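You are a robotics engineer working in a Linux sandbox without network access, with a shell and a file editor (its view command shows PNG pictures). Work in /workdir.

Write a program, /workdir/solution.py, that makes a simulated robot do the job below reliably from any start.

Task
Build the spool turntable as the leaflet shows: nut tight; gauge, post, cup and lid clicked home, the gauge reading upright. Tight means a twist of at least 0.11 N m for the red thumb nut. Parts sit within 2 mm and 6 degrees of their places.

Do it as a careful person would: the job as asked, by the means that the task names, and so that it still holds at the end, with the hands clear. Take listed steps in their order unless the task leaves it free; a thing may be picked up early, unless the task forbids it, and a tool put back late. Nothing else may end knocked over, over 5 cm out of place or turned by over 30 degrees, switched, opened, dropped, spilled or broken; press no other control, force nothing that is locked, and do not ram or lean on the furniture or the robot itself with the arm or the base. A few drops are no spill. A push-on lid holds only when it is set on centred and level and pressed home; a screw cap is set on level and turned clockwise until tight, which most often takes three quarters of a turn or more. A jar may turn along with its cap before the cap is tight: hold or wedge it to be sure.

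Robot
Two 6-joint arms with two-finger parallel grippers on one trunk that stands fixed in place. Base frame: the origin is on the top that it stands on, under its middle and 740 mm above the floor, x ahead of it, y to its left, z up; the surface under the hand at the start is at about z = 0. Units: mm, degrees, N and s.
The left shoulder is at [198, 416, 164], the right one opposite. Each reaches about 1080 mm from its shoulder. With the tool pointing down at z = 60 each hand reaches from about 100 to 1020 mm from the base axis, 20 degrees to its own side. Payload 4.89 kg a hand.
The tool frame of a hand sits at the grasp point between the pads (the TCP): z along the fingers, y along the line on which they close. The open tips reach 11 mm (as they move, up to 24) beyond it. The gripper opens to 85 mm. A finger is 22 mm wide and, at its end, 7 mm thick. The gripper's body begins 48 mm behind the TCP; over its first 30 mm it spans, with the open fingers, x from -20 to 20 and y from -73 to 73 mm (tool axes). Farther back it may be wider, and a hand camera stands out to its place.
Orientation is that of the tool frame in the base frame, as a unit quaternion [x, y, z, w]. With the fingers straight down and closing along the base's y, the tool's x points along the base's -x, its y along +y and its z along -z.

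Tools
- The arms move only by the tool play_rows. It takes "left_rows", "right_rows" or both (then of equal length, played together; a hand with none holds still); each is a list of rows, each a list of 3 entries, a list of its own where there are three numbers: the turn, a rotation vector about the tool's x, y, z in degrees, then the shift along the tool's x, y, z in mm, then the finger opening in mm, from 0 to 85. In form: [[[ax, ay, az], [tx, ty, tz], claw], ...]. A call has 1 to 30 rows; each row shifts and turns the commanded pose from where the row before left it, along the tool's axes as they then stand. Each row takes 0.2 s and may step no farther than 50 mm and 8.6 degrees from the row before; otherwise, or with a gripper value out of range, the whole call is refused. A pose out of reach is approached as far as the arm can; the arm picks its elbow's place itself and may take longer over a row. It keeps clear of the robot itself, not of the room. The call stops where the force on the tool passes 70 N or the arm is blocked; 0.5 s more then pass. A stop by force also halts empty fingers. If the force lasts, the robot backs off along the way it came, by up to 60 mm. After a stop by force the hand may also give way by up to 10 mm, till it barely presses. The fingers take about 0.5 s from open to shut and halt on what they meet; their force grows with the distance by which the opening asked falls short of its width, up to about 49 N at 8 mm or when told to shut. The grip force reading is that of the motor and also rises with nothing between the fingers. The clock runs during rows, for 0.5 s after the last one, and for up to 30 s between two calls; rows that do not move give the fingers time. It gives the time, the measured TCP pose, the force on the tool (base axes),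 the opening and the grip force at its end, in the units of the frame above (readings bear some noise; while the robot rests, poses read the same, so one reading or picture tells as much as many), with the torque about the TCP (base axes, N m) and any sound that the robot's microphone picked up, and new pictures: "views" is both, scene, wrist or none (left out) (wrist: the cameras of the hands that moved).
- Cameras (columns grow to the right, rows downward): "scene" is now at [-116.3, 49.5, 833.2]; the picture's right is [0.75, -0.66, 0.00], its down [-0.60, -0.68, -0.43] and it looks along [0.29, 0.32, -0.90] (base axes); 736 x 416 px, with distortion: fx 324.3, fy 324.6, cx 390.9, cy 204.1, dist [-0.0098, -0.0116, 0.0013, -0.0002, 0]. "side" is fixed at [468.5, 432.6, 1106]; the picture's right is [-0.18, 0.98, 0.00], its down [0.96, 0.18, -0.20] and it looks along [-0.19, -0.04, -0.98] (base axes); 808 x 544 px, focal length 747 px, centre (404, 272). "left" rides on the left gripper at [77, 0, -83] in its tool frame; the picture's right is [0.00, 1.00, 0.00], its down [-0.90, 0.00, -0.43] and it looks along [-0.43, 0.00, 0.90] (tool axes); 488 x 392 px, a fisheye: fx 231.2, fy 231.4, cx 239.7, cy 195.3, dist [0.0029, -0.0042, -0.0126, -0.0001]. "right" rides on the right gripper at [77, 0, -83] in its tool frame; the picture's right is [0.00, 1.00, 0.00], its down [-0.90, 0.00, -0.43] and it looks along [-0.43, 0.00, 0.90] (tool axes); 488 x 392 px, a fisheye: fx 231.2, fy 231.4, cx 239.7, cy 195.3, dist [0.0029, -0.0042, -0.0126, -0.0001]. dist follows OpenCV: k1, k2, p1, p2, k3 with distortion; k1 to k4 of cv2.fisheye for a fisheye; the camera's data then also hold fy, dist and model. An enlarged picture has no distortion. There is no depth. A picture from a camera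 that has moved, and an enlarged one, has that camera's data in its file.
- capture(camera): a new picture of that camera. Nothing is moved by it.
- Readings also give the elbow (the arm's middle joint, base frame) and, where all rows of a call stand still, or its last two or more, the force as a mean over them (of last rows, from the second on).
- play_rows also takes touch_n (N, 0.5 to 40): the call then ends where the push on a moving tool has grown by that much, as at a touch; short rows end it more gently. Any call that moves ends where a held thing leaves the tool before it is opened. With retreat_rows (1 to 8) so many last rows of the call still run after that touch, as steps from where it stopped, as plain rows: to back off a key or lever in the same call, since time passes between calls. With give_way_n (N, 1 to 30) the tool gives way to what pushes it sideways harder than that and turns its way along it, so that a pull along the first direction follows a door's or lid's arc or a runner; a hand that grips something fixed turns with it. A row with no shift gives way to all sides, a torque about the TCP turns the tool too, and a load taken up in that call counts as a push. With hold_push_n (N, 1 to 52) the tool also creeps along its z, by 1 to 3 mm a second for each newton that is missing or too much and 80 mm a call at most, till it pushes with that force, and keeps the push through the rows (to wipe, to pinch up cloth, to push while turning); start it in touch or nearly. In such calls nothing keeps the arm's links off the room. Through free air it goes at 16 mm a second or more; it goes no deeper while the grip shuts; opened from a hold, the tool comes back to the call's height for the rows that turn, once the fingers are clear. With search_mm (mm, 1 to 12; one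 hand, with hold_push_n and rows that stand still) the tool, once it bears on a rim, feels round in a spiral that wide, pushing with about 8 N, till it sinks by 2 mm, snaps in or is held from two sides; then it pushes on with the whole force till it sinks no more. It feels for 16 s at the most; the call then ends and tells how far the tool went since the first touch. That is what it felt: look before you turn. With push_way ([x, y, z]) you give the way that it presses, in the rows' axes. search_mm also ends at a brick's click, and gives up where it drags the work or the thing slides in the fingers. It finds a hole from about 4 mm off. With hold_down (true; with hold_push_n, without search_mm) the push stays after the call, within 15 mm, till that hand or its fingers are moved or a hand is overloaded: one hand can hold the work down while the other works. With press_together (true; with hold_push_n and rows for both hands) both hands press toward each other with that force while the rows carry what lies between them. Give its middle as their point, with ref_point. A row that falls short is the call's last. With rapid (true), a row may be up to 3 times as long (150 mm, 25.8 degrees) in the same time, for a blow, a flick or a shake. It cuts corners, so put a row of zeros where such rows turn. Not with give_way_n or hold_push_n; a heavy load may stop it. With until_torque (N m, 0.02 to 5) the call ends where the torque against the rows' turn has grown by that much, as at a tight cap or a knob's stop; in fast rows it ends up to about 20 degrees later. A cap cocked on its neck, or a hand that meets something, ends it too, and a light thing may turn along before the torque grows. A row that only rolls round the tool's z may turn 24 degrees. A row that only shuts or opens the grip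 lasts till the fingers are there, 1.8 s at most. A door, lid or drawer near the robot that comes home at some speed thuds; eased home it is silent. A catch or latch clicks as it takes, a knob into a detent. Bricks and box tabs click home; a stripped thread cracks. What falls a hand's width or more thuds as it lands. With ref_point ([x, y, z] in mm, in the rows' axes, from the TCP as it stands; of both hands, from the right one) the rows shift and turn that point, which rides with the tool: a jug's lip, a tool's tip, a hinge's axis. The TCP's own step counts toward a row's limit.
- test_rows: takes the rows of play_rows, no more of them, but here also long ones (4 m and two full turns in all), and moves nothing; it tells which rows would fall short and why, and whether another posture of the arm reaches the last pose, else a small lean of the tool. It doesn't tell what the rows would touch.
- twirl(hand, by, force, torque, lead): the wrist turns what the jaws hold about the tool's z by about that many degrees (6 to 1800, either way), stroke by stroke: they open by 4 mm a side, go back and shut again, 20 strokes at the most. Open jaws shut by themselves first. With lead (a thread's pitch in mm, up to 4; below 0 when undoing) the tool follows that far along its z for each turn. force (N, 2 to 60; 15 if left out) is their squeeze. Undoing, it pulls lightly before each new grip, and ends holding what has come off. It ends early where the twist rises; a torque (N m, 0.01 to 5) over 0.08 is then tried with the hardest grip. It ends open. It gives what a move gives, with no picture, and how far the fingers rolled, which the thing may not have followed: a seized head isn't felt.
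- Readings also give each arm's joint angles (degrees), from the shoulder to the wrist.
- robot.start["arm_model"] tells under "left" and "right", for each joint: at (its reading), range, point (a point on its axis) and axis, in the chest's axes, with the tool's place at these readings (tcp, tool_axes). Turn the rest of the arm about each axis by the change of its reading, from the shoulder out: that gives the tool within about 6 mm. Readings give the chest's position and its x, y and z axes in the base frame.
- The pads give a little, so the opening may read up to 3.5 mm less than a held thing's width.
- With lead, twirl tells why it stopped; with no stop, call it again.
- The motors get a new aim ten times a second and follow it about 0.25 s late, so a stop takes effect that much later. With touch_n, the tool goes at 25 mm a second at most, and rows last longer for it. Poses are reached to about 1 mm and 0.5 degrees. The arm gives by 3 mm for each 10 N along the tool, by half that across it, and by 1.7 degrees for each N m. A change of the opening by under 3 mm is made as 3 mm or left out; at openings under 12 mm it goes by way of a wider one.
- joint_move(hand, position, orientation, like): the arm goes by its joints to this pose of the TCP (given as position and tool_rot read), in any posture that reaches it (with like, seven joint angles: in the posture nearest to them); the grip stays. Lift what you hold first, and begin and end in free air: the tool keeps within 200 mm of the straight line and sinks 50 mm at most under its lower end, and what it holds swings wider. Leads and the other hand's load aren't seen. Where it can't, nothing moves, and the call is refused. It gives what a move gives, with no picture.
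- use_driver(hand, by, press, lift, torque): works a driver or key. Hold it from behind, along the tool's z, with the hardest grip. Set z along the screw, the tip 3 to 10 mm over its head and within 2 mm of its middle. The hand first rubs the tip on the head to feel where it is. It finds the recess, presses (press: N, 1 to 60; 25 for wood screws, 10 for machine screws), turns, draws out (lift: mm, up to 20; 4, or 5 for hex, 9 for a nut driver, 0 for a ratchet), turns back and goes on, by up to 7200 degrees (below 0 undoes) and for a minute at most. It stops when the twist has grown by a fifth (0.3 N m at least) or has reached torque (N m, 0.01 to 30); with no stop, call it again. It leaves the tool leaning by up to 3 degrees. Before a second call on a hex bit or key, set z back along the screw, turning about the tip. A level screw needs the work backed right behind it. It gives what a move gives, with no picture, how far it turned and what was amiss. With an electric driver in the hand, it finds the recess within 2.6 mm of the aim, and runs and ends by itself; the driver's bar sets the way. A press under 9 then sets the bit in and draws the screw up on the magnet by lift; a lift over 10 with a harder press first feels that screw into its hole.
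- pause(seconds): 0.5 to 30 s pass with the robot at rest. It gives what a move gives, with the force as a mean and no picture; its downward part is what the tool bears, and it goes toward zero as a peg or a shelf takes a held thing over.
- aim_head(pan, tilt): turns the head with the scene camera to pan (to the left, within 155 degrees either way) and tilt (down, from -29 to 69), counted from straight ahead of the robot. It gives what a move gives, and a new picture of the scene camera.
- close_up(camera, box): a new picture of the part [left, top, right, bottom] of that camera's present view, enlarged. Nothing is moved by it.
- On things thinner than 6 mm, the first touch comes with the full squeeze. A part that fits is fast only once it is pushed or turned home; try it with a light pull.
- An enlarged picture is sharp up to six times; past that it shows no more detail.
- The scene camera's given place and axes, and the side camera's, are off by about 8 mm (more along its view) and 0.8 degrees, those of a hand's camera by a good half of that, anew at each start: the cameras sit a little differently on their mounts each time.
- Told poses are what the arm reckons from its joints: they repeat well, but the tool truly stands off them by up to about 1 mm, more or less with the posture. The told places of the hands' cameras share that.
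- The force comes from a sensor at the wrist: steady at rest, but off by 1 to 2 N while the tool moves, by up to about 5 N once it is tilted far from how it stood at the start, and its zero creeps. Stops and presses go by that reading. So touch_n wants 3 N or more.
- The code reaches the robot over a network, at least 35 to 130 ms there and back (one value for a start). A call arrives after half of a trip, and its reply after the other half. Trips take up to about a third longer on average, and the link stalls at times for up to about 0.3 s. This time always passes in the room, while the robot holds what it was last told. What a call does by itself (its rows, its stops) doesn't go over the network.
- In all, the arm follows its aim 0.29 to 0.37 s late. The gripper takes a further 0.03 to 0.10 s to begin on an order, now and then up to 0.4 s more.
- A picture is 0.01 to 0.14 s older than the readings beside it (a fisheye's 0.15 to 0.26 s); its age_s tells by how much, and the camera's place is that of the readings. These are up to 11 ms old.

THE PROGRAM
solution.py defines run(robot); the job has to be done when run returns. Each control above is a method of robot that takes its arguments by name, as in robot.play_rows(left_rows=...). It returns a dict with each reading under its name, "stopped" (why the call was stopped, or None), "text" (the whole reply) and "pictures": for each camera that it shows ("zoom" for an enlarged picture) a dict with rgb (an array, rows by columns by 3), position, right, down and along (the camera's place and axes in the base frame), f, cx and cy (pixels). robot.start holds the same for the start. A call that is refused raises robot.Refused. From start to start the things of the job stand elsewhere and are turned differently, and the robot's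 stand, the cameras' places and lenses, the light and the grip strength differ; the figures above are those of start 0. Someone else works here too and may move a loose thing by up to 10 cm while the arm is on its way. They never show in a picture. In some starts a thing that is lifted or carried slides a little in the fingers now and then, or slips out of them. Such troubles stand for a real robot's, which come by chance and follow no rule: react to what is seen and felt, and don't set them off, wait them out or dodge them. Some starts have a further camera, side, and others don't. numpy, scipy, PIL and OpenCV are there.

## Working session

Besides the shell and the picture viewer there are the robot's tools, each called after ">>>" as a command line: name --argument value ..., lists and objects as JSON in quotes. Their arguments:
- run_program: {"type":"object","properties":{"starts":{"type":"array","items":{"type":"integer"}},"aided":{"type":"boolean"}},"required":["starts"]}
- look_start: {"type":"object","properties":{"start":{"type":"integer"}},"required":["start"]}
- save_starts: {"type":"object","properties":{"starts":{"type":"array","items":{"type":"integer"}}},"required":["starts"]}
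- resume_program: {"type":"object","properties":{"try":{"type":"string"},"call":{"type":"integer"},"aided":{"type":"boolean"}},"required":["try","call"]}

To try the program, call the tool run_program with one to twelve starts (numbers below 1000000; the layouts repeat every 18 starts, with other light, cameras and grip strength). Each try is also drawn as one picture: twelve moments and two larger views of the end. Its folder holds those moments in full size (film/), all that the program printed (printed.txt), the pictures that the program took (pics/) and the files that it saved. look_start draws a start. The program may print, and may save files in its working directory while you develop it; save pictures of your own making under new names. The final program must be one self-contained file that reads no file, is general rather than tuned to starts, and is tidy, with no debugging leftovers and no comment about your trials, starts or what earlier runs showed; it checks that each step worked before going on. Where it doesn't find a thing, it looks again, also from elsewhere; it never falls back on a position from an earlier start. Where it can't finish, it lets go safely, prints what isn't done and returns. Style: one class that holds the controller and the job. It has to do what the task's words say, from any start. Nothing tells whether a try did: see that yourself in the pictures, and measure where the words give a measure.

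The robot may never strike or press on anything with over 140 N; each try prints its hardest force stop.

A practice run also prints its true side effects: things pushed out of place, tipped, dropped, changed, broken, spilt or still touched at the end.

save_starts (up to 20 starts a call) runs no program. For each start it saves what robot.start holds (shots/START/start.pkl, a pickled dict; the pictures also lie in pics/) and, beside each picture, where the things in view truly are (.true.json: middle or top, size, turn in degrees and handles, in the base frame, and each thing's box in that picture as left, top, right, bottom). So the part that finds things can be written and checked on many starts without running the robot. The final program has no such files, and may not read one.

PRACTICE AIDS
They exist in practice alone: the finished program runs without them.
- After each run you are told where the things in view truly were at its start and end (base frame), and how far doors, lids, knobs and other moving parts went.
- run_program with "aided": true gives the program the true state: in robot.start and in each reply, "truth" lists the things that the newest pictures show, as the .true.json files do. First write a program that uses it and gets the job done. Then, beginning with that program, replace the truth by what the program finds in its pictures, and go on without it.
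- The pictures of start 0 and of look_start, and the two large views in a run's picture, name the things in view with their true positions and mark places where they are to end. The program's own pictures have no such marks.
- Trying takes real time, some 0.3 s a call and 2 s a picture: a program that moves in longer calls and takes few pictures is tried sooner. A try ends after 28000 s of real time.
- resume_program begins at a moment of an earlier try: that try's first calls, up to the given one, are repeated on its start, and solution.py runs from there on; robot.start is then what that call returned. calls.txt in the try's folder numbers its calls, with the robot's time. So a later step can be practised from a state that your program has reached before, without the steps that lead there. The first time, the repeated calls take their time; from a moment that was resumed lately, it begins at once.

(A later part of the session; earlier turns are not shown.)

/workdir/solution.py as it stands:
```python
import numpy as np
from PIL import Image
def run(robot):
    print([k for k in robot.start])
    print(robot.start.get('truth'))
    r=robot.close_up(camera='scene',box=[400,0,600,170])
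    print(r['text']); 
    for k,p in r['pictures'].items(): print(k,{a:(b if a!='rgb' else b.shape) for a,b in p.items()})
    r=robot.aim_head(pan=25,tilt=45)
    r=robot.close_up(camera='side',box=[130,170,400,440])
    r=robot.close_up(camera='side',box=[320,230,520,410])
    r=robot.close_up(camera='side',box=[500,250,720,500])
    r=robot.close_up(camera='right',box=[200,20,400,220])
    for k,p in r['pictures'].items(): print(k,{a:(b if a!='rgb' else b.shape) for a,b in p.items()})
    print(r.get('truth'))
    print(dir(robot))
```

>>> run_program --starts '[0]' --aided true

```text
start 0: the program ran to its end; ended at 2 s after 6 calls; force stops 0; side effects: none; picture: runs/002_start0/film.png
truly, at the start (base frame, mm): turntable base middle [312.0, 419.0, 31.0], turned -98.0 degrees; race disc middle [270.0, 618.0, 7.0], turned -88.0 degrees; ball cage middle [221.0, 767.0, 7.0], turned -84.0 degrees; spool platter middle [191.0, 222.0, 10.0], turned -85.0 degrees; sample spool middle [484.0, 95.0, 22.0], turned -75.0 degrees; steel ball middle [375.0, 704.0, 13.0], turned -79.0 degrees; steel ball middle [384.0, 658.0, 13.0], turned -79.0 degrees; steel ball middle [393.0, 613.0, 13.0], turned -79.0 degrees; steel ball middle [421.0, 712.0, 13.0], turned -79.0 degrees; steel ball middle [429.0, 667.0, 13.0], turned -79.0 degrees; steel ball middle [438.0, 622.0, 13.0], turned -79.0 degrees; felt plug middle [382.0, 150.0, 9.0], turned -109.0 degrees; desiccant pod middle [310.0, 719.0, 20.0], turned -82.0 degrees; desiccant pod middle [458.0, 822.0, 20.0], turned -83.0 degrees; red thumb nut middle [280.0, 80.0, 7.0], turned -100.0 degrees; wiper post middle [379.0, 221.0, 24.0], turned -108.0 degrees
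truly, at the end (base frame, mm): turntable base middle [312.0, 419.0, 31.0], turned -98.0 degrees; race disc middle [270.0, 618.0, 7.0], turned -88.0 degrees; ball cage middle [221.0, 767.0, 7.0], turned -84.0 degrees; spool platter middle [191.0, 222.0, 10.0], turned -85.0 degrees; sample spool middle [484.0, 95.0, 22.0], turned -75.0 degrees; steel ball middle [375.0, 704.0, 13.0], turned -79.0 degrees; steel ball middle [384.0, 658.0, 13.0], turned -79.0 degrees; steel ball middle [393.0, 613.0, 13.0], turned -79.0 degrees; steel ball middle [421.0, 712.0, 13.0], turned -79.0 degrees; steel ball middle [429.0, 667.0, 13.0], turned -79.0 degrees; steel ball middle [438.0, 622.0, 13.0], turned -79.0 degrees; felt plug middle [382.0, 150.0, 9.0], turned -109.0 degrees; desiccant pod middle [310.0, 719.0, 20.0], turned -82.0 degrees; desiccant pod middle [458.0, 822.0, 20.0], turned -83.0 degrees; red thumb nut middle [280.0, 80.0, 7.0], turned -100.0 degrees; wiper post middle [379.0, 221.0, 24.0], turned -108.0 degrees
18.0, 7.0], 'size': [100.0, 100.0, 14.0], 'yaw': -88.0, 'tilt': 0, 'foot_top_z': [0.0, 14.0]}, {'name': 'ball cage', 'centre': [221.0, 767.0, 7.0], 'size': [100.0, 100.0, 14.0], 'yaw': -84.0, 'tilt': 0, 'foot_top_z': [0.0, 15.0]}, {'name': 'spool platter', 'centre': [191.0, 222.0, 10.0], 'size': [110.0, 110.0, 19.0], 'yaw': -85.0, 'tilt': 0, 'foot_top_z': [0.0, 19.0]}, {'name': 'sample spool', 'centre': [484.0, 95.0, 22.0], 'size': [100.0, 100.0, 44.0], 'yaw': -75.0, 'tilt': 0, 'foot_top_z': [0.0, 44.0]}, {'name': 'steel ball', 'centre': [375.0, 704.0, 13.0], 'size': [16.0, 16.0, 16.0], 'yaw': -79.0, 'tilt': 0, 'foot_top_z': [5.0, 21.0]}, {'name': 'steel ball', 'centre': [384.0, 658.0, 13.0], 'size': [16.0, 16.0, 16.0], 'yaw': -79.0, 'tilt': 0, 'foot_top_z':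 [5.0, 21.0]}, {'name': 'steel ball', 'centre': [393.0, 613.0, 13.0], 'size': [16.0, 16.0, 16.0], 'yaw': -79.0, 'tilt': 0, 'foot_top_z': [5.0, 21.0]}, {'name': 'steel ball', 'centre': [421.0, 712.0, 13.0], 'size': [16.0, 16.0, 16.0], 'yaw': -79.0, 'tilt': 0, 'foot_top_z': [5.0, 21.0]}, {'name': 'steel ball', 'centre': [429.0, 667.0, 13.0], 'size': [16.0, 16.0, 16.0], 'yaw': -79.0, 'tilt': 0, 'foot_top_z': [5.0, 21.0]}, {'name': 'steel ball', 'centre': [438.0, 622.0, 13.0], 'size': [16.0, 16.0, 16.0], 'yaw': -79.0, 'tilt': 0, 'foot_top_z': [5.0, 21.0]}, {'name': 'felt plug', 'centre': [382.0, 150.0, 9.0], 'size': [22.0, 22.0, 18.0], 'yaw': -109.0, 'tilt': 0, 'foot_top_z': [0.0, 18.0]}, {'name': 'desiccant pod', 'centre': [310.0, 719.0, 20.0], 'size': [26.0, 26.0, 40.0], 'yaw': -82.0, 'tilt': 0, 'foot_top_z': [0.0, 40.0]}, {'name': 'desiccant pod', 'centre': [458.0, 822.0, 20.0], 'size': [26.0, 26.0, 40.0], 'yaw': -83.0, 'tilt': 0, 'foot_top_z': [0.0, 40.0]}, {'name': 'red thumb nut', 'centre': [280.0, 80.0, 7.0], 'size': [22.0, 22.0, 13.0], 'yaw': -100.0, 'tilt': 0, 'foot_top_z': [0.0, 13.0]}, {'name': 'wiper post', 'centre': [379.0, 221.0, 24.0], 'size': [16.0, 16.0, 47.0], 'yaw': -108.0, 'tilt': 0, 'foot_top_z': [0.0, 47.0]}]
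['Refused', '__class__', '__copy__', '__deepcopy__', '__delattr__', '__dict__', '__dir__', '__doc__', '__eq__', '__firstlineno__', '__format__', '__ge__', '__getattr__', '__getattribute__', '__getstate__', '__gt__', '__hash__', '__init__', '__init_subclass__', '__le__', '__lt__', '__module__', '__ne__', '__new__', '__reduce__', '__reduce_ex__', '__repr__', '__setattr__', '__sizeof__', '__static_attributes__', '__str__', '__subclasshook__', '__weakref__', '_answer', '_n', 'start']
```

```bash
cd /workdir; ls -R runs/002_start0; head -c 2500 runs/002_start0/printed.txt; echo; grep -v "^\[{" runs/002_start0/printed.txt | cut -c1-700; cat runs/002_start0/calls.txt
```

```text
runs/002_start0:
calls.txt
film
film.png
pics
printed.txt
solution.py

runs/002_start0/film:
00_0s.png
01_0s.png
02_0s.png
03_2s.png
04_2s.png
05_2s.png
06_2s.png
07_2s.png
08_2s.png
09_2s.png
10_2s.png
11_2s.png

runs/002_start0/pics:
000_left.json
000_left.png
000_right.json
000_right.png
000_scene.json
000_scene.png
000_side.json
000_side.png
001_zoom.json
001_zoom.png
002_scene.json
002_scene.png
003_zoom.json
003_zoom.png
004_zoom.json
004_zoom.png
005_zoom.json
005_zoom.png
006_zoom.json
006_zoom.png
['stopped', 'text', 'time_s', 'left_position', 'left_tool_rot', 'left_ft_force', 'left_wrist_torque', 'left_width', 'left_gripper_force', 'left_joint angles', 'left_elbow', 'right_position', 'right_tool_rot', 'right_ft_force', 'right_wrist_torque', 'right_width', 'right_gripper_force', 'right_joint angles', 'right_elbow', 'chest position', 'chest axes', 'head pan, tilt', 'truth', 'pictures', 'arm_model']
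[{'name': 'turntable base', 'centre': [312.0, 419.0, 31.0], 'size': [220.0, 140.0, 62.0], 'yaw': -98.0, 'tilt': 0, 'foot_top_z': [0.0, 62.0]}, {'name': 'race disc', 'centre': [270.0, 618.0, 7.0], 'size': [100.0, 100.0, 14.0], 'yaw': -88.0, 'tilt': 0, 'foot_top_z': [0.0, 14.0]}, {'name': 'ball cage', 'centre': [221.0, 767.0, 7.0], 'size': [100.0, 100.0, 14.0], 'yaw': -84.0, 'tilt': 0, 'foot_top_z': [0.0, 15.0]}, {'name': 'spool platter', 'centre': [191.0, 222.0, 10.0], 'size': [110.0, 110.0, 19.0], 'yaw': -85.0, 'tilt': 0, 'foot_top_z': [0.0, 19.0]}, {'name': 'sample spool', 'centre': [484.0, 95.0, 22.0], 'size': [100.0, 100.0, 44.0], 'yaw': -75.0, 'tilt': 0, 'foot_top_z': [0.0, 44.0]}, {'name': 'steel ball', 'centre': [375.0, 704.0, 13.0], 'size': [16.0, 16.0, 16.0], 'yaw': -79.0, 'tilt': 0, 'foot_top_z': [5.0, 21.0]}, {'name': 'steel ball', 'centre': [384.0, 658.0, 13.0], 'size': [16.0, 16.0, 16.0], 'yaw': -79.0, 'tilt': 0, 'foot_top_z': [5.0, 21.0]}, {'name': 'steel ball', 'centre': [393.0, 613.0, 13.0], 'size': [16.0, 16.0, 16.0], 'yaw': -79.0, 'tilt': 0, 'foot_top_z': [5.0, 21.0]}, {'name': 'steel ball', 'centre': [421.0, 712.0, 13.0], 'size': [16.0, 16.0, 16.0], 'yaw': -79.0, 'tilt': 0, 'foot_top_z': [5.0, 21.0]}, {'name': 'steel ball', 'centre': [429.0, 667.0, 13.0], 'size': [16.0, 16.0, 16.0], 'yaw': -79.0, 'tilt': 0, 'foot_top_z': [5.0, 21.0]}, {'name': 'steel ball', 'centre': [438.0, 622.0, 13.0], 'size': [16.0, 16.0, 16.0], 'yaw': -79.0, 'tilt': 0, 'foot_top_z': [5.0, 21.0]}, {'name': 'felt plug', 'centre': [382.0, 150.0, 9.0], 'size': [22.0, 22.0, 18.0], 'yaw': -109.0, 'tilt': 0, 'foot_top_z': [0.0, 18.0]}, {'name': 'desiccant pod', 'centre': [310.0, 719.0, 20.0], 'size': [26.0, 26.0, 40.0], 'yaw': -82.0, 'tilt': 0, 'foot_top_z': [0.0, 40.0]}, {'name': 'desiccant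 pod', 'centre': [458.0, 822.0, 20.0], 'size': [26.0, 26.0, 40.0], 'yaw': -83.0, 'tilt': 0, 'foot_top_z': [0.0, 40.0]}, {'name': 'red thumb nut', 'centre': [280.0, 80.0, 7.0], 'size': [22.0, 22.0, 13.0], 'yaw': -100.0, 'tilt': 0, 'foot_top_z': [0.0, 13.0]}, {'name': 'wiper post', 'centre
['stopped', 'text', 'time_s', 'left_position', 'left_tool_rot', 'left_ft_force', 'left_wrist_torque', 'left_width', 'left_gripper_force', 'left_joint angles', 'left_elbow', 'right_position', 'right_tool_rot', 'right_ft_force', 'right_wrist_torque', 'right_width', 'right_gripper_force', 'right_joint angles', 'right_elbow', 'chest position', 'chest axes', 'head pan, tilt', 'truth', 'pictures', 'arm_model']
2.39 times; it has an f, cx and cy of its own
zoom {'position': array([-116.3,   49.4,  833.2]), 'right': array([ 0.7499, -0.6616,  0.    ]), 'down': array([-0.5965, -0.6761, -0.4326]), 'along': array([ 0.2862,  0.3244, -0.9016]), 'f': 775.4, 'cx': 102.2, 'cy': 497.4, 'age_s': 0.054, 'rgb': (416, 736, 3)}
zoom {'position': array([307.5,  48.8, 394.1]), 'right': array([1.2e-03, 1.0e+00, 8.0e-04]), 'down': array([ 0.9018, -0.0015,  0.4322]), 'along': array([ 4.322e-01,  1.000e-04, -9.018e-01]), 'f': 347.6, 'cx': 78.9, 'cy': 443.2, 'age_s': 0.193, 'rgb': (488, 488, 3)}
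['Refused', '__class__', '__copy__', '__deepcopy__', '__delattr__', '__dict__', '__dir__', '__doc__', '__eq__', '__firstlineno__', '__format__', '__ge__', '__getattr__', '__getattribute__', '__getstate__', '__gt__', '__hash__', '__init__', '__init_subclass__', '__le__', '__lt__', '__module__', '__ne__', '__new__', '__reduce__', '__reduce_ex__', '__repr__', '__setattr__', '__sizeof__', '__static_attributes__', '__str__', '__subclasshook__', '__weakref__', '_answer', '_n', 'start']
1 0.1 s close_up
2 1.5 s aim_head
3 1.7 s close_up
4 1.9 s close_up
5 2.0 s close_up
6 2.2 s close_up
```

View /workdir/runs/002_start0/pics/001_zoom.png

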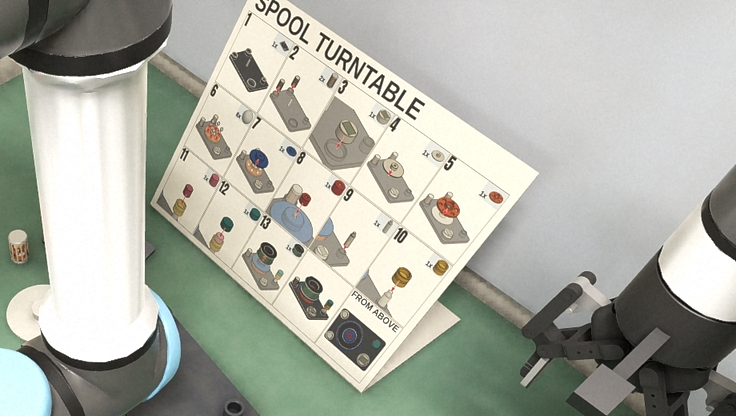

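View /workdir/runs/002_start0/pics/003_zoom.png

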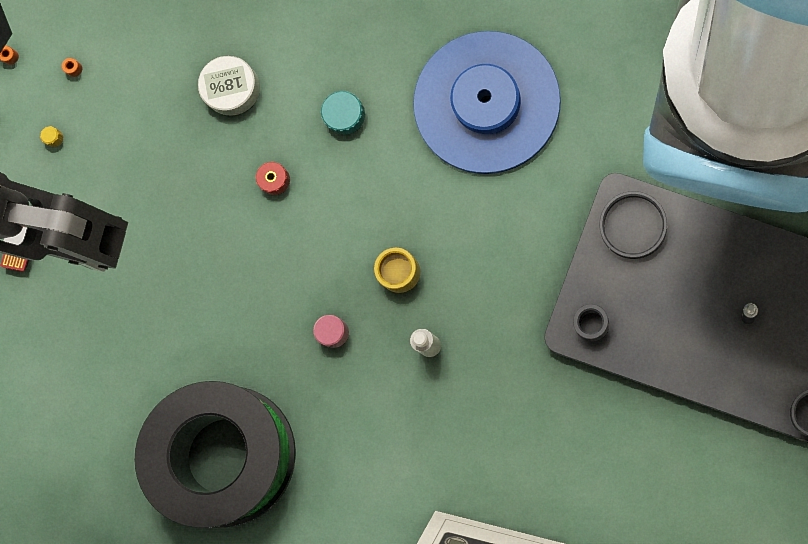

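View /workdir/runs/002_start0/pics/004_zoom.png

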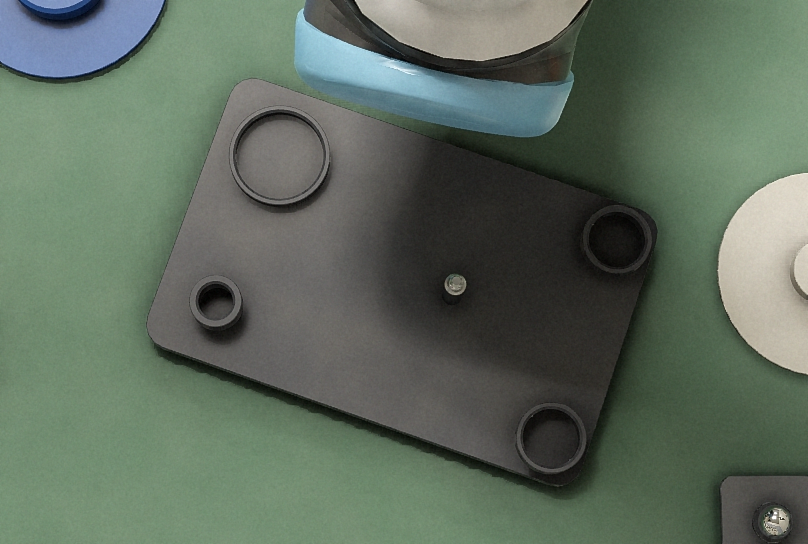

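View /workdir/runs/002_start0/film.png

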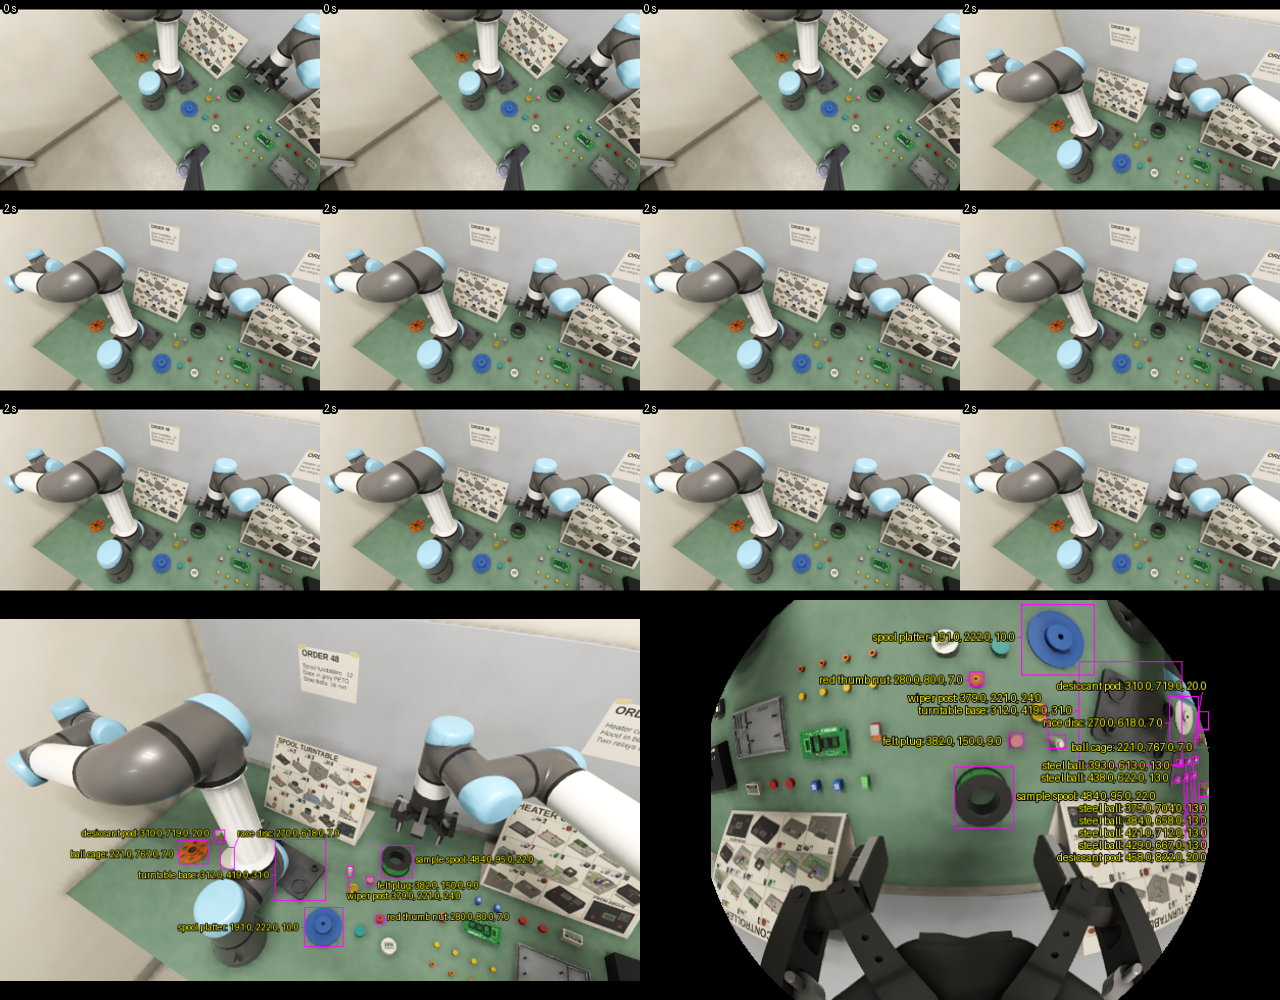

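```bash
mkdir -p /workdir/dev; cd /workdir; cat > dev/geo.py <<'E'
import numpy as np, json, cv2
from PIL import Image
def load(path):
    p=json.load(open(path.replace('.png','.json')))
    p={k:(np.array(v,float) if isinstance(v,list) else v) for k,v in p.items()}
    p['rgb']=np.array(Image.open(path).convert('RGB'))
    return p
def axes(p): return np.array([p['right'],p['down'],p['along']])
def project(p,P):
    P=np.asarray(P,float); sh=P.shape[:-1]; c=(P.reshape(-1,3)-p['position'])@axes(p).T
    fy=p.get('fy',p['f']); m=p.get('model')
    if m=='fisheye':
        r=np.hypot(c[:,0],c[:,1]); t=np.arctan2(r,c[:,2]); k=p['dist']
        td=t*(1+k[0]*t**2+k[1]*t**4+k[2]*t**6+k[3]*t**8); s=td/np.maximum(r,1e-9)
        x,y=c[:,0]*s,c[:,1]*s
    else:
        x,y=c[:,0]/c[:,2],c[:,1]/c[:,2]
        if m=='radial':
            k1,k2,p1,p2,k3=p['dist']; r2=x*x+y*y; d=1+k1*r2+k2*r2**2+k3*r2**3
            x,y=x*d+2*p1*x*y+p2*(r2+2*x*x),y*d+p1*(r2+2*y*y)+2*p2*x*y
    return np.stack([p['f']*x+p['cx'],fy*y+p['cy']],-1).reshape(sh+(2,))
def ray(p,uv):
    uv=np.asarray(uv,float).reshape(-1,1,2); fy=p.get('fy',p['f']); K=np.array([[p['f'],0,p['cx']],[0,fy,p['cy']],[0,0,1]])
    m=p.get('model')
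    if m=='fisheye': n=cv2.fisheye.undistortPoints(uv,K,np.array(p['dist']))
    elif m=='radial': n=cv2.undistortPoints(uv,K,np.array(p['dist']))
    else: n=cv2.undistortPoints(uv,K,None)
    n=n.reshape(-1,2); d=np.c_[n,np.ones(len(n))]@axes(p)
    return d/np.linalg.norm(d,axis=1,keepdims=True)
def hit(p,uv,z):
    d=ray(p,uv); return p['position']+d*((z-p['position'][2])/d[:,2])[:,None]
def tri(ps,uvs):
    A=np.zeros((3,3));b=np.zeros(3)
    for p,uv in zip(ps,uvs):
        d=ray(p,uv)[0]; M=np.eye(3)-np.outer(d,d); A+=M; b+=M@p['position']
    return np.linalg.solve(A,b)
def ortho(p,x0,x1,y0,y1,z,s):
    xs=np.arange(x1,x0,-1/s); ys=np.arange(y1,y0,-1/s)
    X,Y=np.meshgrid(xs,ys,indexing='ij')
    uv=project(p,np.stack([X,Y,np.full_like(X,z)],-1)).astype(np.float32)
    return cv2.remap(p['rgb'],uv[...,0],uv[...,1],cv2.INTER_LINEAR)
E
python3 - <<'E'
import sys; sys.path.insert(0,'dev')
from geo import *
s=load('shots/0/pics/000_side.png'); z=load('runs/002_start0/pics/001_zoom.png')
print(hit(s,[[281,424],[572,497]],0))
print(hit(z,[[361,391],[150,204],[460,318]],0))
print(z['position'],ray(z,[[538,173]]))
E
```

```text
[[505.2165151  257.93427835   0.        ]
 [529.40073718 687.05354644   0.        ]]
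[[ 4.95404486e+02  2.43649076e+02  0.00000000e+00]
 [ 5.13909217e+02  6.58501979e+02  0.00000000e+00]
 [ 6.84394201e+02  2.31877273e+02 -1.13686838e-13]]
[-116.3   49.4  833.2] [[ 0.783929    0.19279649 -0.59015662]]
```

```bash
cd /workdir; cat > dev/base.py <<'E'
import numpy as np, cv2
from scipy.spatial.transform import Rotation as Rot
from PIL import Image
def axes(p): return np.array([p['right'],p['down'],p['along']])
def project(p,P):
    P=np.asarray(P,float); sh=P.shape[:-1]; c=(P.reshape(-1,3)-p['position'])@axes(p).T
    fy=p.get('fy',p['f']); m=p.get('model')
    if m=='fisheye':
        r=np.hypot(c[:,0],c[:,1]); t=np.arctan2(r,c[:,2]); k=p['dist']
        td=t*(1+k[0]*t**2+k[1]*t**4+k[2]*t**6+k[3]*t**8); s=td/np.maximum(r,1e-9)
        x,y=c[:,0]*s,c[:,1]*s
    else:
        x,y=c[:,0]/c[:,2],c[:,1]/c[:,2]
    return np.stack([p['f']*x+p['cx'],fy*y+p['cy']],-1).reshape(sh+(2,))
def down(yaw=0,pitch=0):
    return Rot.from_euler('z',yaw,degrees=True)*Rot.from_euler('y',-pitch,degrees=True)*Rot.from_quat([0,1,0,0])
class B:
    def __init__(s,robot):
        s.r=robot; s.st=robot.start; s.claw={h:min(85,s.st[h+'_width']) for h in('left','right')}
    def call(s,name,**k):
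        s.st=getattr(s.r,name)(**k); return s.st
    def pose(s,h): return np.array(s.st[h+'_position'],float),Rot.from_quat(s.st[h+'_tool_rot'])
    def rows(s,h,p1,R1,step=40,claw=None):
        p0,R0=s.pose(h); p1=np.array(p1,float); R1=R0 if R1 is None else R1
        rv=(R0.inv()*R1).as_rotvec(degrees=True)
        n=int(max(1,np.ceil(np.linalg.norm(p1-p0)/step),np.ceil(np.linalg.norm(rv)/8)))
        if claw is not None: s.claw[h]=claw
        out=[]
        for i in range(n):
            Ri=R0*Rot.from_rotvec(rv*i/n,degrees=True)
            out.append([(rv/n).tolist(),Ri.inv().apply((p1-p0)/n).tolist(),float(s.claw[h])])
        return out
    def go(s,h,p,R=None,step=40,claw=None,**k):
        rows=s.rows(h,p,R,step,claw)
        for i in range(0,len(rows),30):
            r=s.call('play_rows',**{h+'_rows':rows[i:i+30]},**k)
            if r['stopped']: break
        print('go',h,np.round(p,1),'->',r[h+'_position'],r[h+'_joint angles'],r[h+'_ft_force'],r['stopped'])
        return r
    def zoom(s,cam,P,half,pic=None):
        if pic is None: pic=s.r.capture(camera=cam)['pictures'][cam]
        u,v=project(pic,P)
        return s.r.close_up(camera=cam,box=[int(u-half),int(v-half),int(u+half),int(v+half)])
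E
cat dev/base.py > solution.py; cat >> solution.py <<'E'
def run(robot):
    b=B(robot)
    b.go('left',[330,750,330],down(0))
    r=b.go('left',[450,455,290],down(0,20),views='wrist')
    print(r['text'])
    pic=r['pictures']['left']
    o=np.array([500,250,0.]); ex=np.array([20,420,0.]); ey=np.array([190,-8,228.])
    b.zoom('left',o+ex*.5+ey*.5,150,pic)
    for a in (.84,.5,.16):
        r=b.go('left',o+ex*a+np.array([-40,0,250]),down(0,25),views='wrist'); pic=r['pictures']['left']
        for c in (.72,.42,.14):
            b.zoom('left',o+ex*a+ey*c,70,pic)
E
```

```text
(no output)
```

>>> run_program --starts '[0]'

```text
start 0: the program ran to its end; ended at 11 s after 15 calls; force stops 0; side effects: none; picture: runs/003_start0/film.png
truly, at the start (base frame, mm): turntable base middle [312.0, 419.0, 31.0], turned -98.0 degrees; race disc middle [270.0, 618.0, 7.0], turned -88.0 degrees; ball cage middle [221.0, 767.0, 7.0], turned -84.0 degrees; spool platter middle [191.0, 222.0, 10.0], turned -85.0 degrees; sample spool middle [484.0, 95.0, 22.0], turned -75.0 degrees; steel ball middle [375.0, 704.0, 13.0], turned -79.0 degrees; steel ball middle [384.0, 658.0, 13.0], turned -79.0 degrees; steel ball middle [393.0, 613.0, 13.0], turned -79.0 degrees; steel ball middle [421.0, 712.0, 13.0], turned -79.0 degrees; steel ball middle [429.0, 667.0, 13.0], turned -79.0 degrees; steel ball middle [438.0, 622.0, 13.0], turned -79.0 degrees; felt plug middle [382.0, 150.0, 9.0], turned -109.0 degrees; desiccant pod middle [310.0, 719.0, 20.0], turned -82.0 degrees; desiccant pod middle [458.0, 822.0, 20.0], turned -83.0 degrees; red thumb nut middle [280.0, 80.0, 7.0], turned -100.0 degrees; wiper post middle [379.0, 221.0, 24.0], turned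 -108.0 degrees
truly, at the end (base frame, mm): turntable base middle [312.0, 419.0, 31.0], turned -98.0 degrees; race disc middle [270.0, 618.0, 7.0], turned -88.0 degrees; ball cage middle [221.0, 767.0, 7.0], turned -84.0 degrees; spool platter middle [191.0, 222.0, 10.0], turned -85.0 degrees; sample spool middle [484.0, 95.0, 22.0], turned -75.0 degrees; steel ball middle [375.0, 704.0, 13.0], turned -79.0 degrees; steel ball middle [384.0, 658.0, 13.0], turned -79.0 degrees; steel ball middle [393.0, 613.0, 13.0], turned -79.0 degrees; steel ball middle [421.0, 712.0, 13.0], turned -79.0 degrees; steel ball middle [429.0, 667.0, 13.0], turned -79.0 degrees; steel ball middle [438.0, 622.0, 13.0], turned -79.0 degrees; felt plug middle [382.0, 150.0, 9.0], turned -109.0 degrees; desiccant pod middle [310.0, 719.0, 20.0], turned -82.0 degrees; desiccant pod middle [458.0, 822.0, 20.0], turned -83.0 degrees; red thumb nut middle [280.0, 80.0, 7.0], turned -100.0 degrees; wiper post middle [379.0, 221.0, 24.0], turned -108.0 degrees
go left [330 750 330] -> [330.0, 749.8, 330.0] [-68.9, -11.9, 0.0, 103.1, 91.3, 90.1, -69.0] [0.0, -0.3, 0.4] None
go left [450 455 290] -> [449.7, 454.2, 291.7] [-32.4, -29.2, 0.0, 125.9, 113.7, 79.0, -30.7] [-0.1, 0.0, 0.4] None
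time_s: 4.7
left_position: [449.7, 454.2, 291.7]
left_tool_rot: [0.0, 0.984, -0.003, 0.175]
left_ft_force: [-0.1, 0.0, 0.4]
left_wrist_torque: [0.0, 0.03, -0.03]
left_width: 85.2
left_gripper_force: 0.0
left_joint angles: [-32.4, -29.2, 0.0, 125.9, 113.7, 79.0, -30.7]
left_elbow: [-111.0, 303.0, 535.0]
right_position: [385.3, 49.0, 311.7]
right_tool_rot: [0.0, 1.0, 0.0, 0.001]
right_ft_force: [0.1, 0.1, 0.2]
right_wrist_torque: [-0.02, 0.02, 0.0]
right_width: 85.2
right_gripper_force: 0.1
right_joint angles: [41.7, 8.6, 0.0, 85.9, 94.6, 90.0, 41.7]
right_elbow: [103.0, -372.1, 584.1]
left joints allow a turn about the tool's z of: [140.0, -200.0]
chest position: [-0.1, 0.1, 164.1]
chest axes: [[1.0, 0.0, 0.0], [0.0, 1.0, 0.0], [0.0, 0.0, 1.0]]
head pan, tilt: [48.6, 64.4]
go left [476.8 602.8 250. ] -> [477.0, 603.7, 250.1] [-51.7, -17.5, 0.0, 126.5, 125.1, 70.8, -48.9] [0.3, -0.8, -0.2] None
go left [470. 460. 250.] -> [468.9, 459.9, 250.1] [-32.8, -26.6, 0.0, 133.0, 127.9, 77.1, -30.1] [0.1, 0.1, -0.1] None
go left [463.2 317.2 250. ] -> [462.1, 316.7, 250.8] [-6.4, -24.5, 0.0, 132.7, 132.9, 86.9, -6.3] [0.0, -0.4, 0.2] None
```

```bash
cd /workdir; ls runs/003_start0/pics | grep png | tr '\n' ' '; python3 - <<'E'
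from PIL import Image
import glob
fs=sorted(glob.glob('runs/003_start0/pics/*zoom.png'))
ims=[Image.open(f).rotate(180) for f in fs]; print([i.size for i in ims])
W=Image.new('RGB',(488*3,488*3))
for j,im in enumerate(ims[1:]): W.paste(im,((j//3)*488,(j%3)*488))
W.save('/tmp/a.png'); ims[0].resize((976,976),Image.LANCZOS).save('/tmp/b.png')
E
```

```text
000_left.png 000_right.png 000_scene.png 000_side.png 002_left.png 003_zoom.png 004_left.png 006_zoom.png 007_zoom.png 008_zoom.png 009_left.png 010_zoom.png 011_zoom.png 012_zoom.png 013_left.png 014_zoom.png 015_zoom.png 016_zoom.png [(488, 488), (488, 488), (488, 488), (488, 488), (488, 488), (488, 488), (488, 488), (488, 488), (488, 488), (488, 488)]
```

View /tmp/a.png

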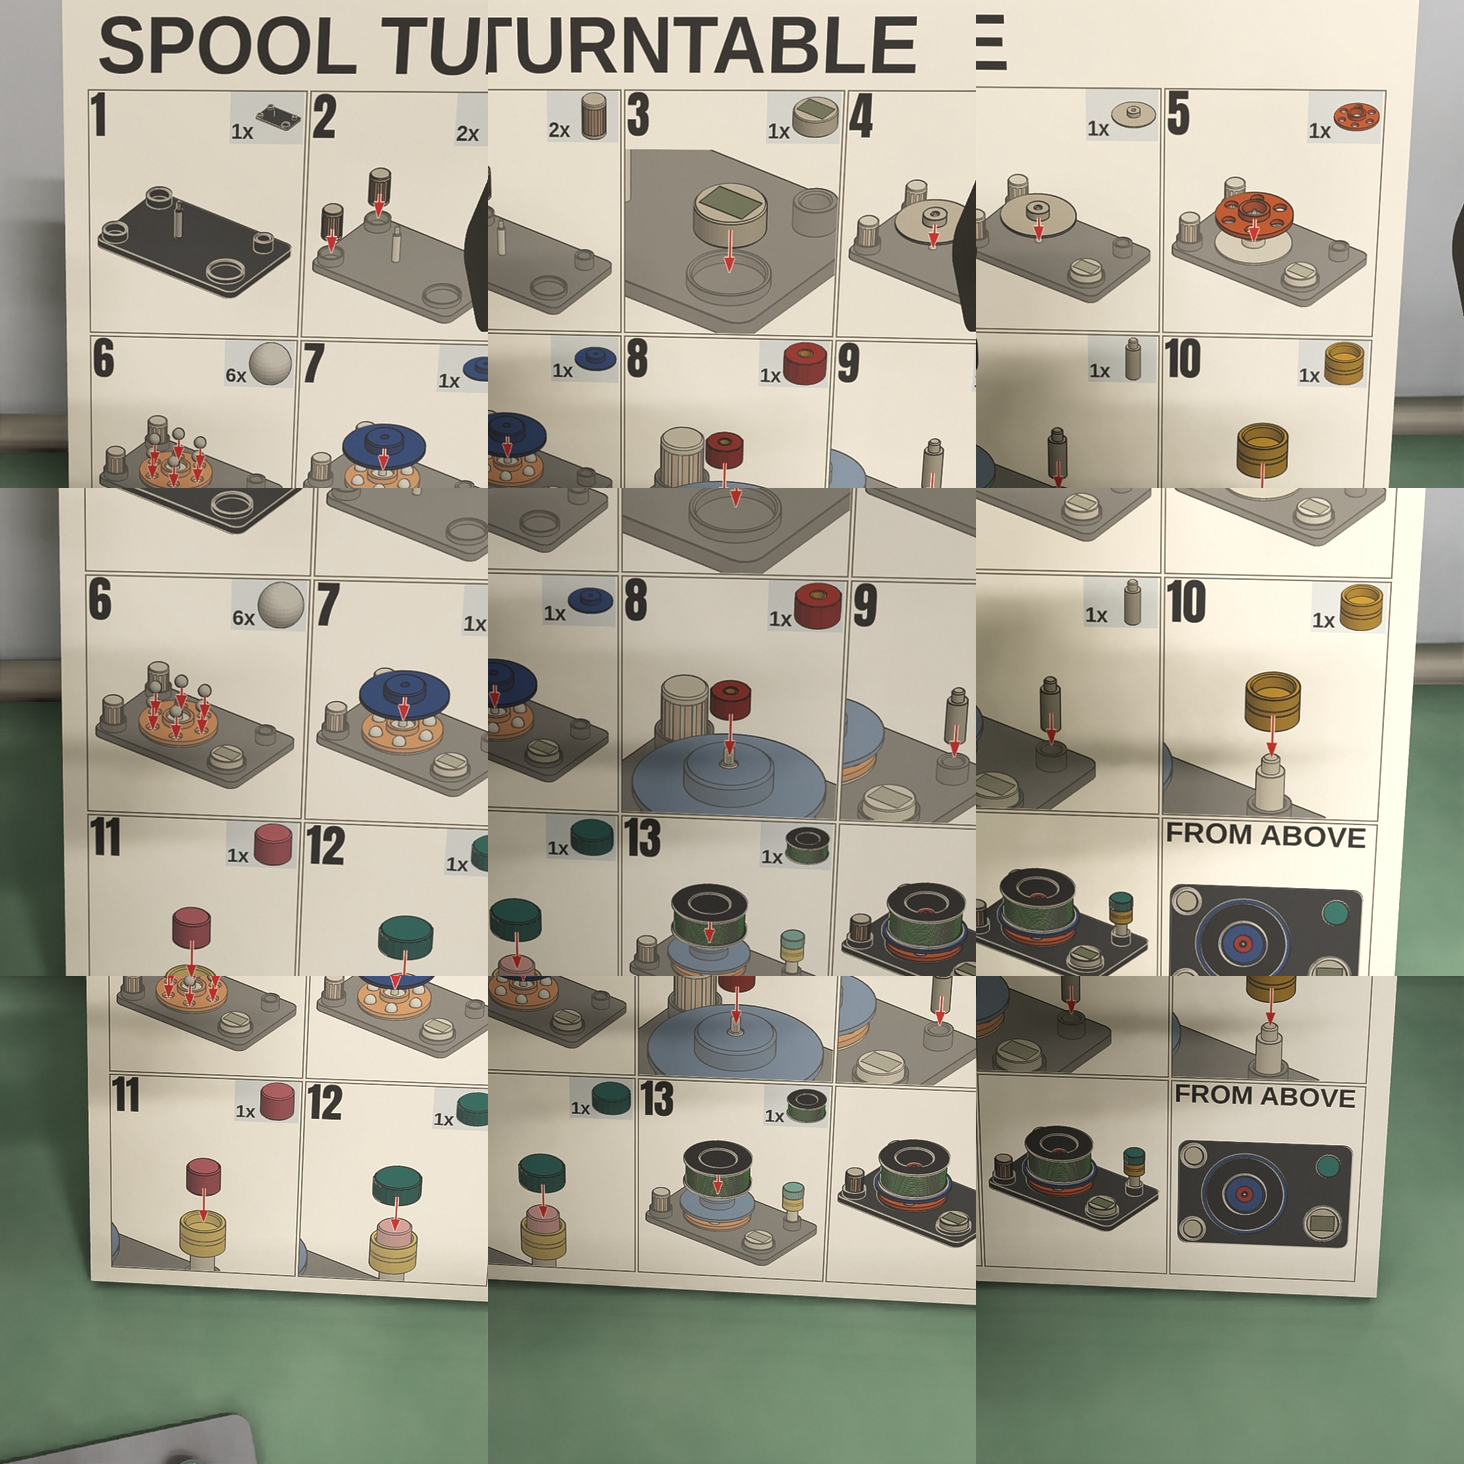

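```bash
cd /workdir; python3 - <<'E'
import sys; sys.path.insert(0,'dev')
from geo import *
import pickle,glob
from scipy.spatial.transform import Rotation as Rot
np.set_printoptions(precision=2,suppress=True,linewidth=200)
for i in range(0,18,3):
    s=pickle.load(open(f'shots/{i}/start.pkl','rb'))
    for h in('left','right'):
        p=s['pictures'][h]; R=Rot.from_quat(s[h+'_tool_rot'])
        print(i,h,R.inv().apply(p['position']-s[h+'_position']),(R.inv()*Rot.from_matrix(axes(p).T)).as_euler('xyz',degrees=True),p['f'],p['fy'],p['cx'],p['cy'],p['dist']*100,p['rgb'].shape)
z=load('runs/002_start0/pics/004_zoom.png')
c=hit(z,[[280,155],[217,302],[618,239],[551,438]],15); st=hit(z,[[455,284]],62)
cor=hit(z,[[234,72],[140,345],[578,497],[664,215]],8); print(cor,cor.mean(0))
a=np.radians(-98); M=np.array([[np.cos(a),np.sin(a)],[-np.sin(a),np.cos(a)]])
print((np.r_[c,st][:,:2]-cor.mean(0)[:2])@M.T)
L=np.array([60,420]);Rr=np.array([60,-420])
sites={'podF':(-92,-52),'podB':(-92,52),'stud':(-25,0),'gauge':(78,-40),'post':(82,38)}
for i in range(18):
    th={}
    for f in glob.glob(f'shots/{i}/pics/*.true.json'):
        for t in json.load(open(f))['things']: th[(t['name'],tuple(t['centre']))]=t
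    b=[t for t in th.values() if t['name']=='turntable base'][0]; a=np.radians(b['yaw']); M=np.array([[np.cos(a),-np.sin(a)],[np.sin(a),np.cos(a)]])
    f=lambda p:'%3.0f/%4.0f'%(np.linalg.norm(p-L),np.linalg.norm(p-Rr))
    print('%2d'%i,' '.join(k+' '+f(M@v+b['centre'][:2]) for k,v in sites.items()),'|',' '.join(t['name'][-7:]+' '+f(np.array(t['centre'][:2])) for t in th.values() if t['name'] in('race disc','spool platter','red thumb nut')))
E
```

```text
0 left [ 77.4  -1.8 -82.8] [-25.55   0.01  90.08] 231.2 231.4 239.7 195.3 [ 0.29 -0.42 -1.26 -0.01] (392, 488, 3)
0 right [ 77.63  -0.2  -82.66] [-25.49   0.04  90.07] 231.2 231.4 239.7 195.3 [ 0.29 -0.42 -1.26 -0.01] (392, 488, 3)
3 left [ 76.9   1.9 -82.7] [-25.6   -0.04  90.02] 231.2 231.4 239.7 195.3 [ 0.29 -0.42 -1.26 -0.01] (392, 488, 3)
3 right [ 76.1   0.7 -82.6] [-25.56  -0.03  90.03] 231.2 231.4 239.7 195.3 [ 0.29 -0.42 -1.26 -0.01] (392, 488, 3)
6 left [ 78.1  -0.6 -82.9] [-25.42  -0.04  90.05] 231.2 231.4 239.7 195.3 [ 0.29 -0.42 -1.26 -0.01] (392, 488, 3)
6 right [ 77.5   0.3 -82.8] [-25.43  -0.03  90.1 ] 231.2 231.4 239.7 195.3 [ 0.29 -0.42 -1.26 -0.01] (392, 488, 3)
9 left [ 77.9    0.94 -82.8 ] [-25.5    0.09  89.95] 231.2 231.4 239.7 195.3 [ 0.29 -0.42 -1.26 -0.01] (392, 488, 3)
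9 right [ 78.3    0.44 -82.2 ] [-25.48   0.09  89.94] 231.2 231.4 239.7 195.3 [ 0.29 -0.42 -1.26 -0.01] (392, 488, 3)
12 left [ 77.6   1.3 -82.8] [-25.46   0.02  90.05] 231.2 231.4 239.7 195.3 [ 0.29 -0.42 -1.26 -0.01] (392, 488, 3)
12 right [ 76.8   0.9 -82.7] [-25.48  -0.04  90.04] 231.2 231.4 239.7 195.3 [ 0.29 -0.42 -1.26 -0.01] (392, 488, 3)
15 left [ 76.4    1.45 -82.7 ] [-25.4    0.05  89.93] 231.2 231.4 239.7 195.3 [ 0.29 -0.42 -1.26 -0.01] (392, 488, 3)
15 right [ 76.23   0.5  -82.65] [-25.42   0.08  89.99] 231.2 231.4 239.7 195.3 [ 0.29 -0.42 -1.26 -0.01] (392, 488, 3)
[[236.91 328.11   8.  ]
 [378.74 309.31   8.  ]
 [412.02 530.68   8.  ]
 [269.17 549.95   8.  ]] [324.21 429.51   8.  ]
[[ 76.6  -38.64]
 [ 82.15  39.68]
 [-93.22 -51.46]
 [-91.22  50.77]
 [-24.57   1.1 ]]
 0 podF 234/ 961 podB 327/ 976 stud 257/ 901 gauge 214/ 793 post 292/ 802 | ce disc 289/1059 platter 237/ 655 umb nut 405/ 546
 1 podF 203/ 971 podB 284/ 973 stud 207/ 904 gauge 152/ 801 post 230/ 798 | ce disc 244/1056 platter 206/ 656 umb nut 286/ 554
 2 podF 165/ 954 podB 259/ 989 stud 194/ 907 gauge 175/ 797 post 248/ 824 | ce disc 228/1065 platter 135/ 705 umb nut 289/ 578
 3 podF 211/ 955 podB 306/ 979 stud 240/ 900 gauge 210/ 791 post 286/ 808 | ce disc 273/1061 platter 234/ 658 umb nut 319/ 548
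 4 podF 137/ 938 podB 224/ 952 stud 153/ 877 gauge 132/ 770 post 203/ 778 | ce disc 207/1047 platter 240/ 650 umb nut 192/ 657
 5 podF 234/ 971 podB 324/ 984 stud 252/ 910 gauge 205/ 803 post 283/ 811 | ce disc 245/1057 platter 298/ 688 umb nut 210/ 645
 6 podF 211/ 961 podB 312/1003 stud 252/ 920 gauge 235/ 809 post 308/ 843 | ce disc 323/1088 platter 248/ 679 umb nut 314/ 729
 7 podF 199/ 953 podB 293/ 974 stud 226/ 896 gauge 195/ 787 post 270/ 802 | ce disc 135/ 973 platter 176/ 669 umb nut 299/ 547
 8 podF 258/ 981 podB 338/ 975 stud 260/ 910 gauge 192/ 811 post 269/ 801 | ce disc 282/1062 platter 299/ 681 umb nut 210/ 666
 9 podF 189/ 945 podB 283/ 962 stud 215/ 886 gauge 185/ 778 post 260/ 789 | ce disc 208/1042 platter 135/ 705 umb nut 268/ 589
10 podF 228/ 965 podB 319/ 980 stud 248/ 905 gauge 205/ 797 post 282/ 807 | ce disc 251/1051 platter 278/ 686 umb nut 305/ 557
11 podF 180/ 953 podB 268/ 964 stud 196/ 890 gauge 159/ 784 post 235/ 790 | ce disc 129/ 966 platter 143/ 701 umb nut 329/ 535
12 podF 134/ 926 podB 235/ 978 stud 183/ 894 gauge 195/ 786 post 259/ 829 | ce disc 240/1064 platter 201/ 643 umb nut 301/ 541
13 podF 285/ 985 podB 380/1007 stud 311/ 930 gauge 265/ 820 post 343/ 837 | ce disc 278/1064 platter 177/ 715 umb nut 389/ 687
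14 podF 158/ 938 podB 250/ 958 stud 183/ 881 gauge 163/ 772 post 236/ 786 | ce disc 175/1013 platter 193/ 648 umb nut 363/ 518
15 podF 233/ 972 podB 318/ 976 stud 243/ 906 gauge 188/ 802 post 266/ 802 | ce disc 287/1091 platter 298/ 686 umb nut 182/ 695
16 podF 144/ 929 podB 242/ 962 stud 181/ 881 gauge 176/ 771 post 245/ 797 | ce disc 175/1015 platter 231/ 656 umb nut 253/ 597
17 podF 249/ 984 podB 335/ 991 stud 260/ 919 gauge 202/ 814 post 280/ 816 | ce disc 301/1072 platter 304/ 682 umb nut 335/ 576
```

```bash
cd /workdir; cat dev/base.py > solution.py; cat >> solution.py <<'E'
def run(robot):
    b=B(robot)
    def test(h,p,R):
        p0,R0=b.pose(h)
        rv=(R0.inv()*R).as_rotvec(degrees=True)
        rows=[[rv.tolist(),R0.inv().apply(np.array([p[0],p[1],200])-p0).tolist(),40],[[0,0,0],R.inv().apply([0,0,p[2]-200]).tolist(),40]]
        try:
            r=robot.test_rows(**{h+'_rows':rows})
            print(h,p,{k:v for k,v in r.items() if k not in ('pictures',)})
        except robot.Refused as e: print('refused',e)
    for p in ([300,420,30],[260,420,30],[240,420,30],[220,420,30],[200,420,30],[88,546,30]):
        test('left',p,down(0))
    for p in ([300,350,30],[220,340,30],[210,440,30],[66,285,30],[3,174,30]):
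        test('right',p,down(0))
    print(robot.capture(camera='left')['pictures']['left']['position'])
    r=robot.aim_head(pan=150,tilt=40)
    r=robot.aim_head(pan=90,tilt=40)
    r=robot.aim_head(pan=-90,tilt=40)
    r=robot.aim_head(pan=-150,tilt=40)
E
```

```text
(no output)
```

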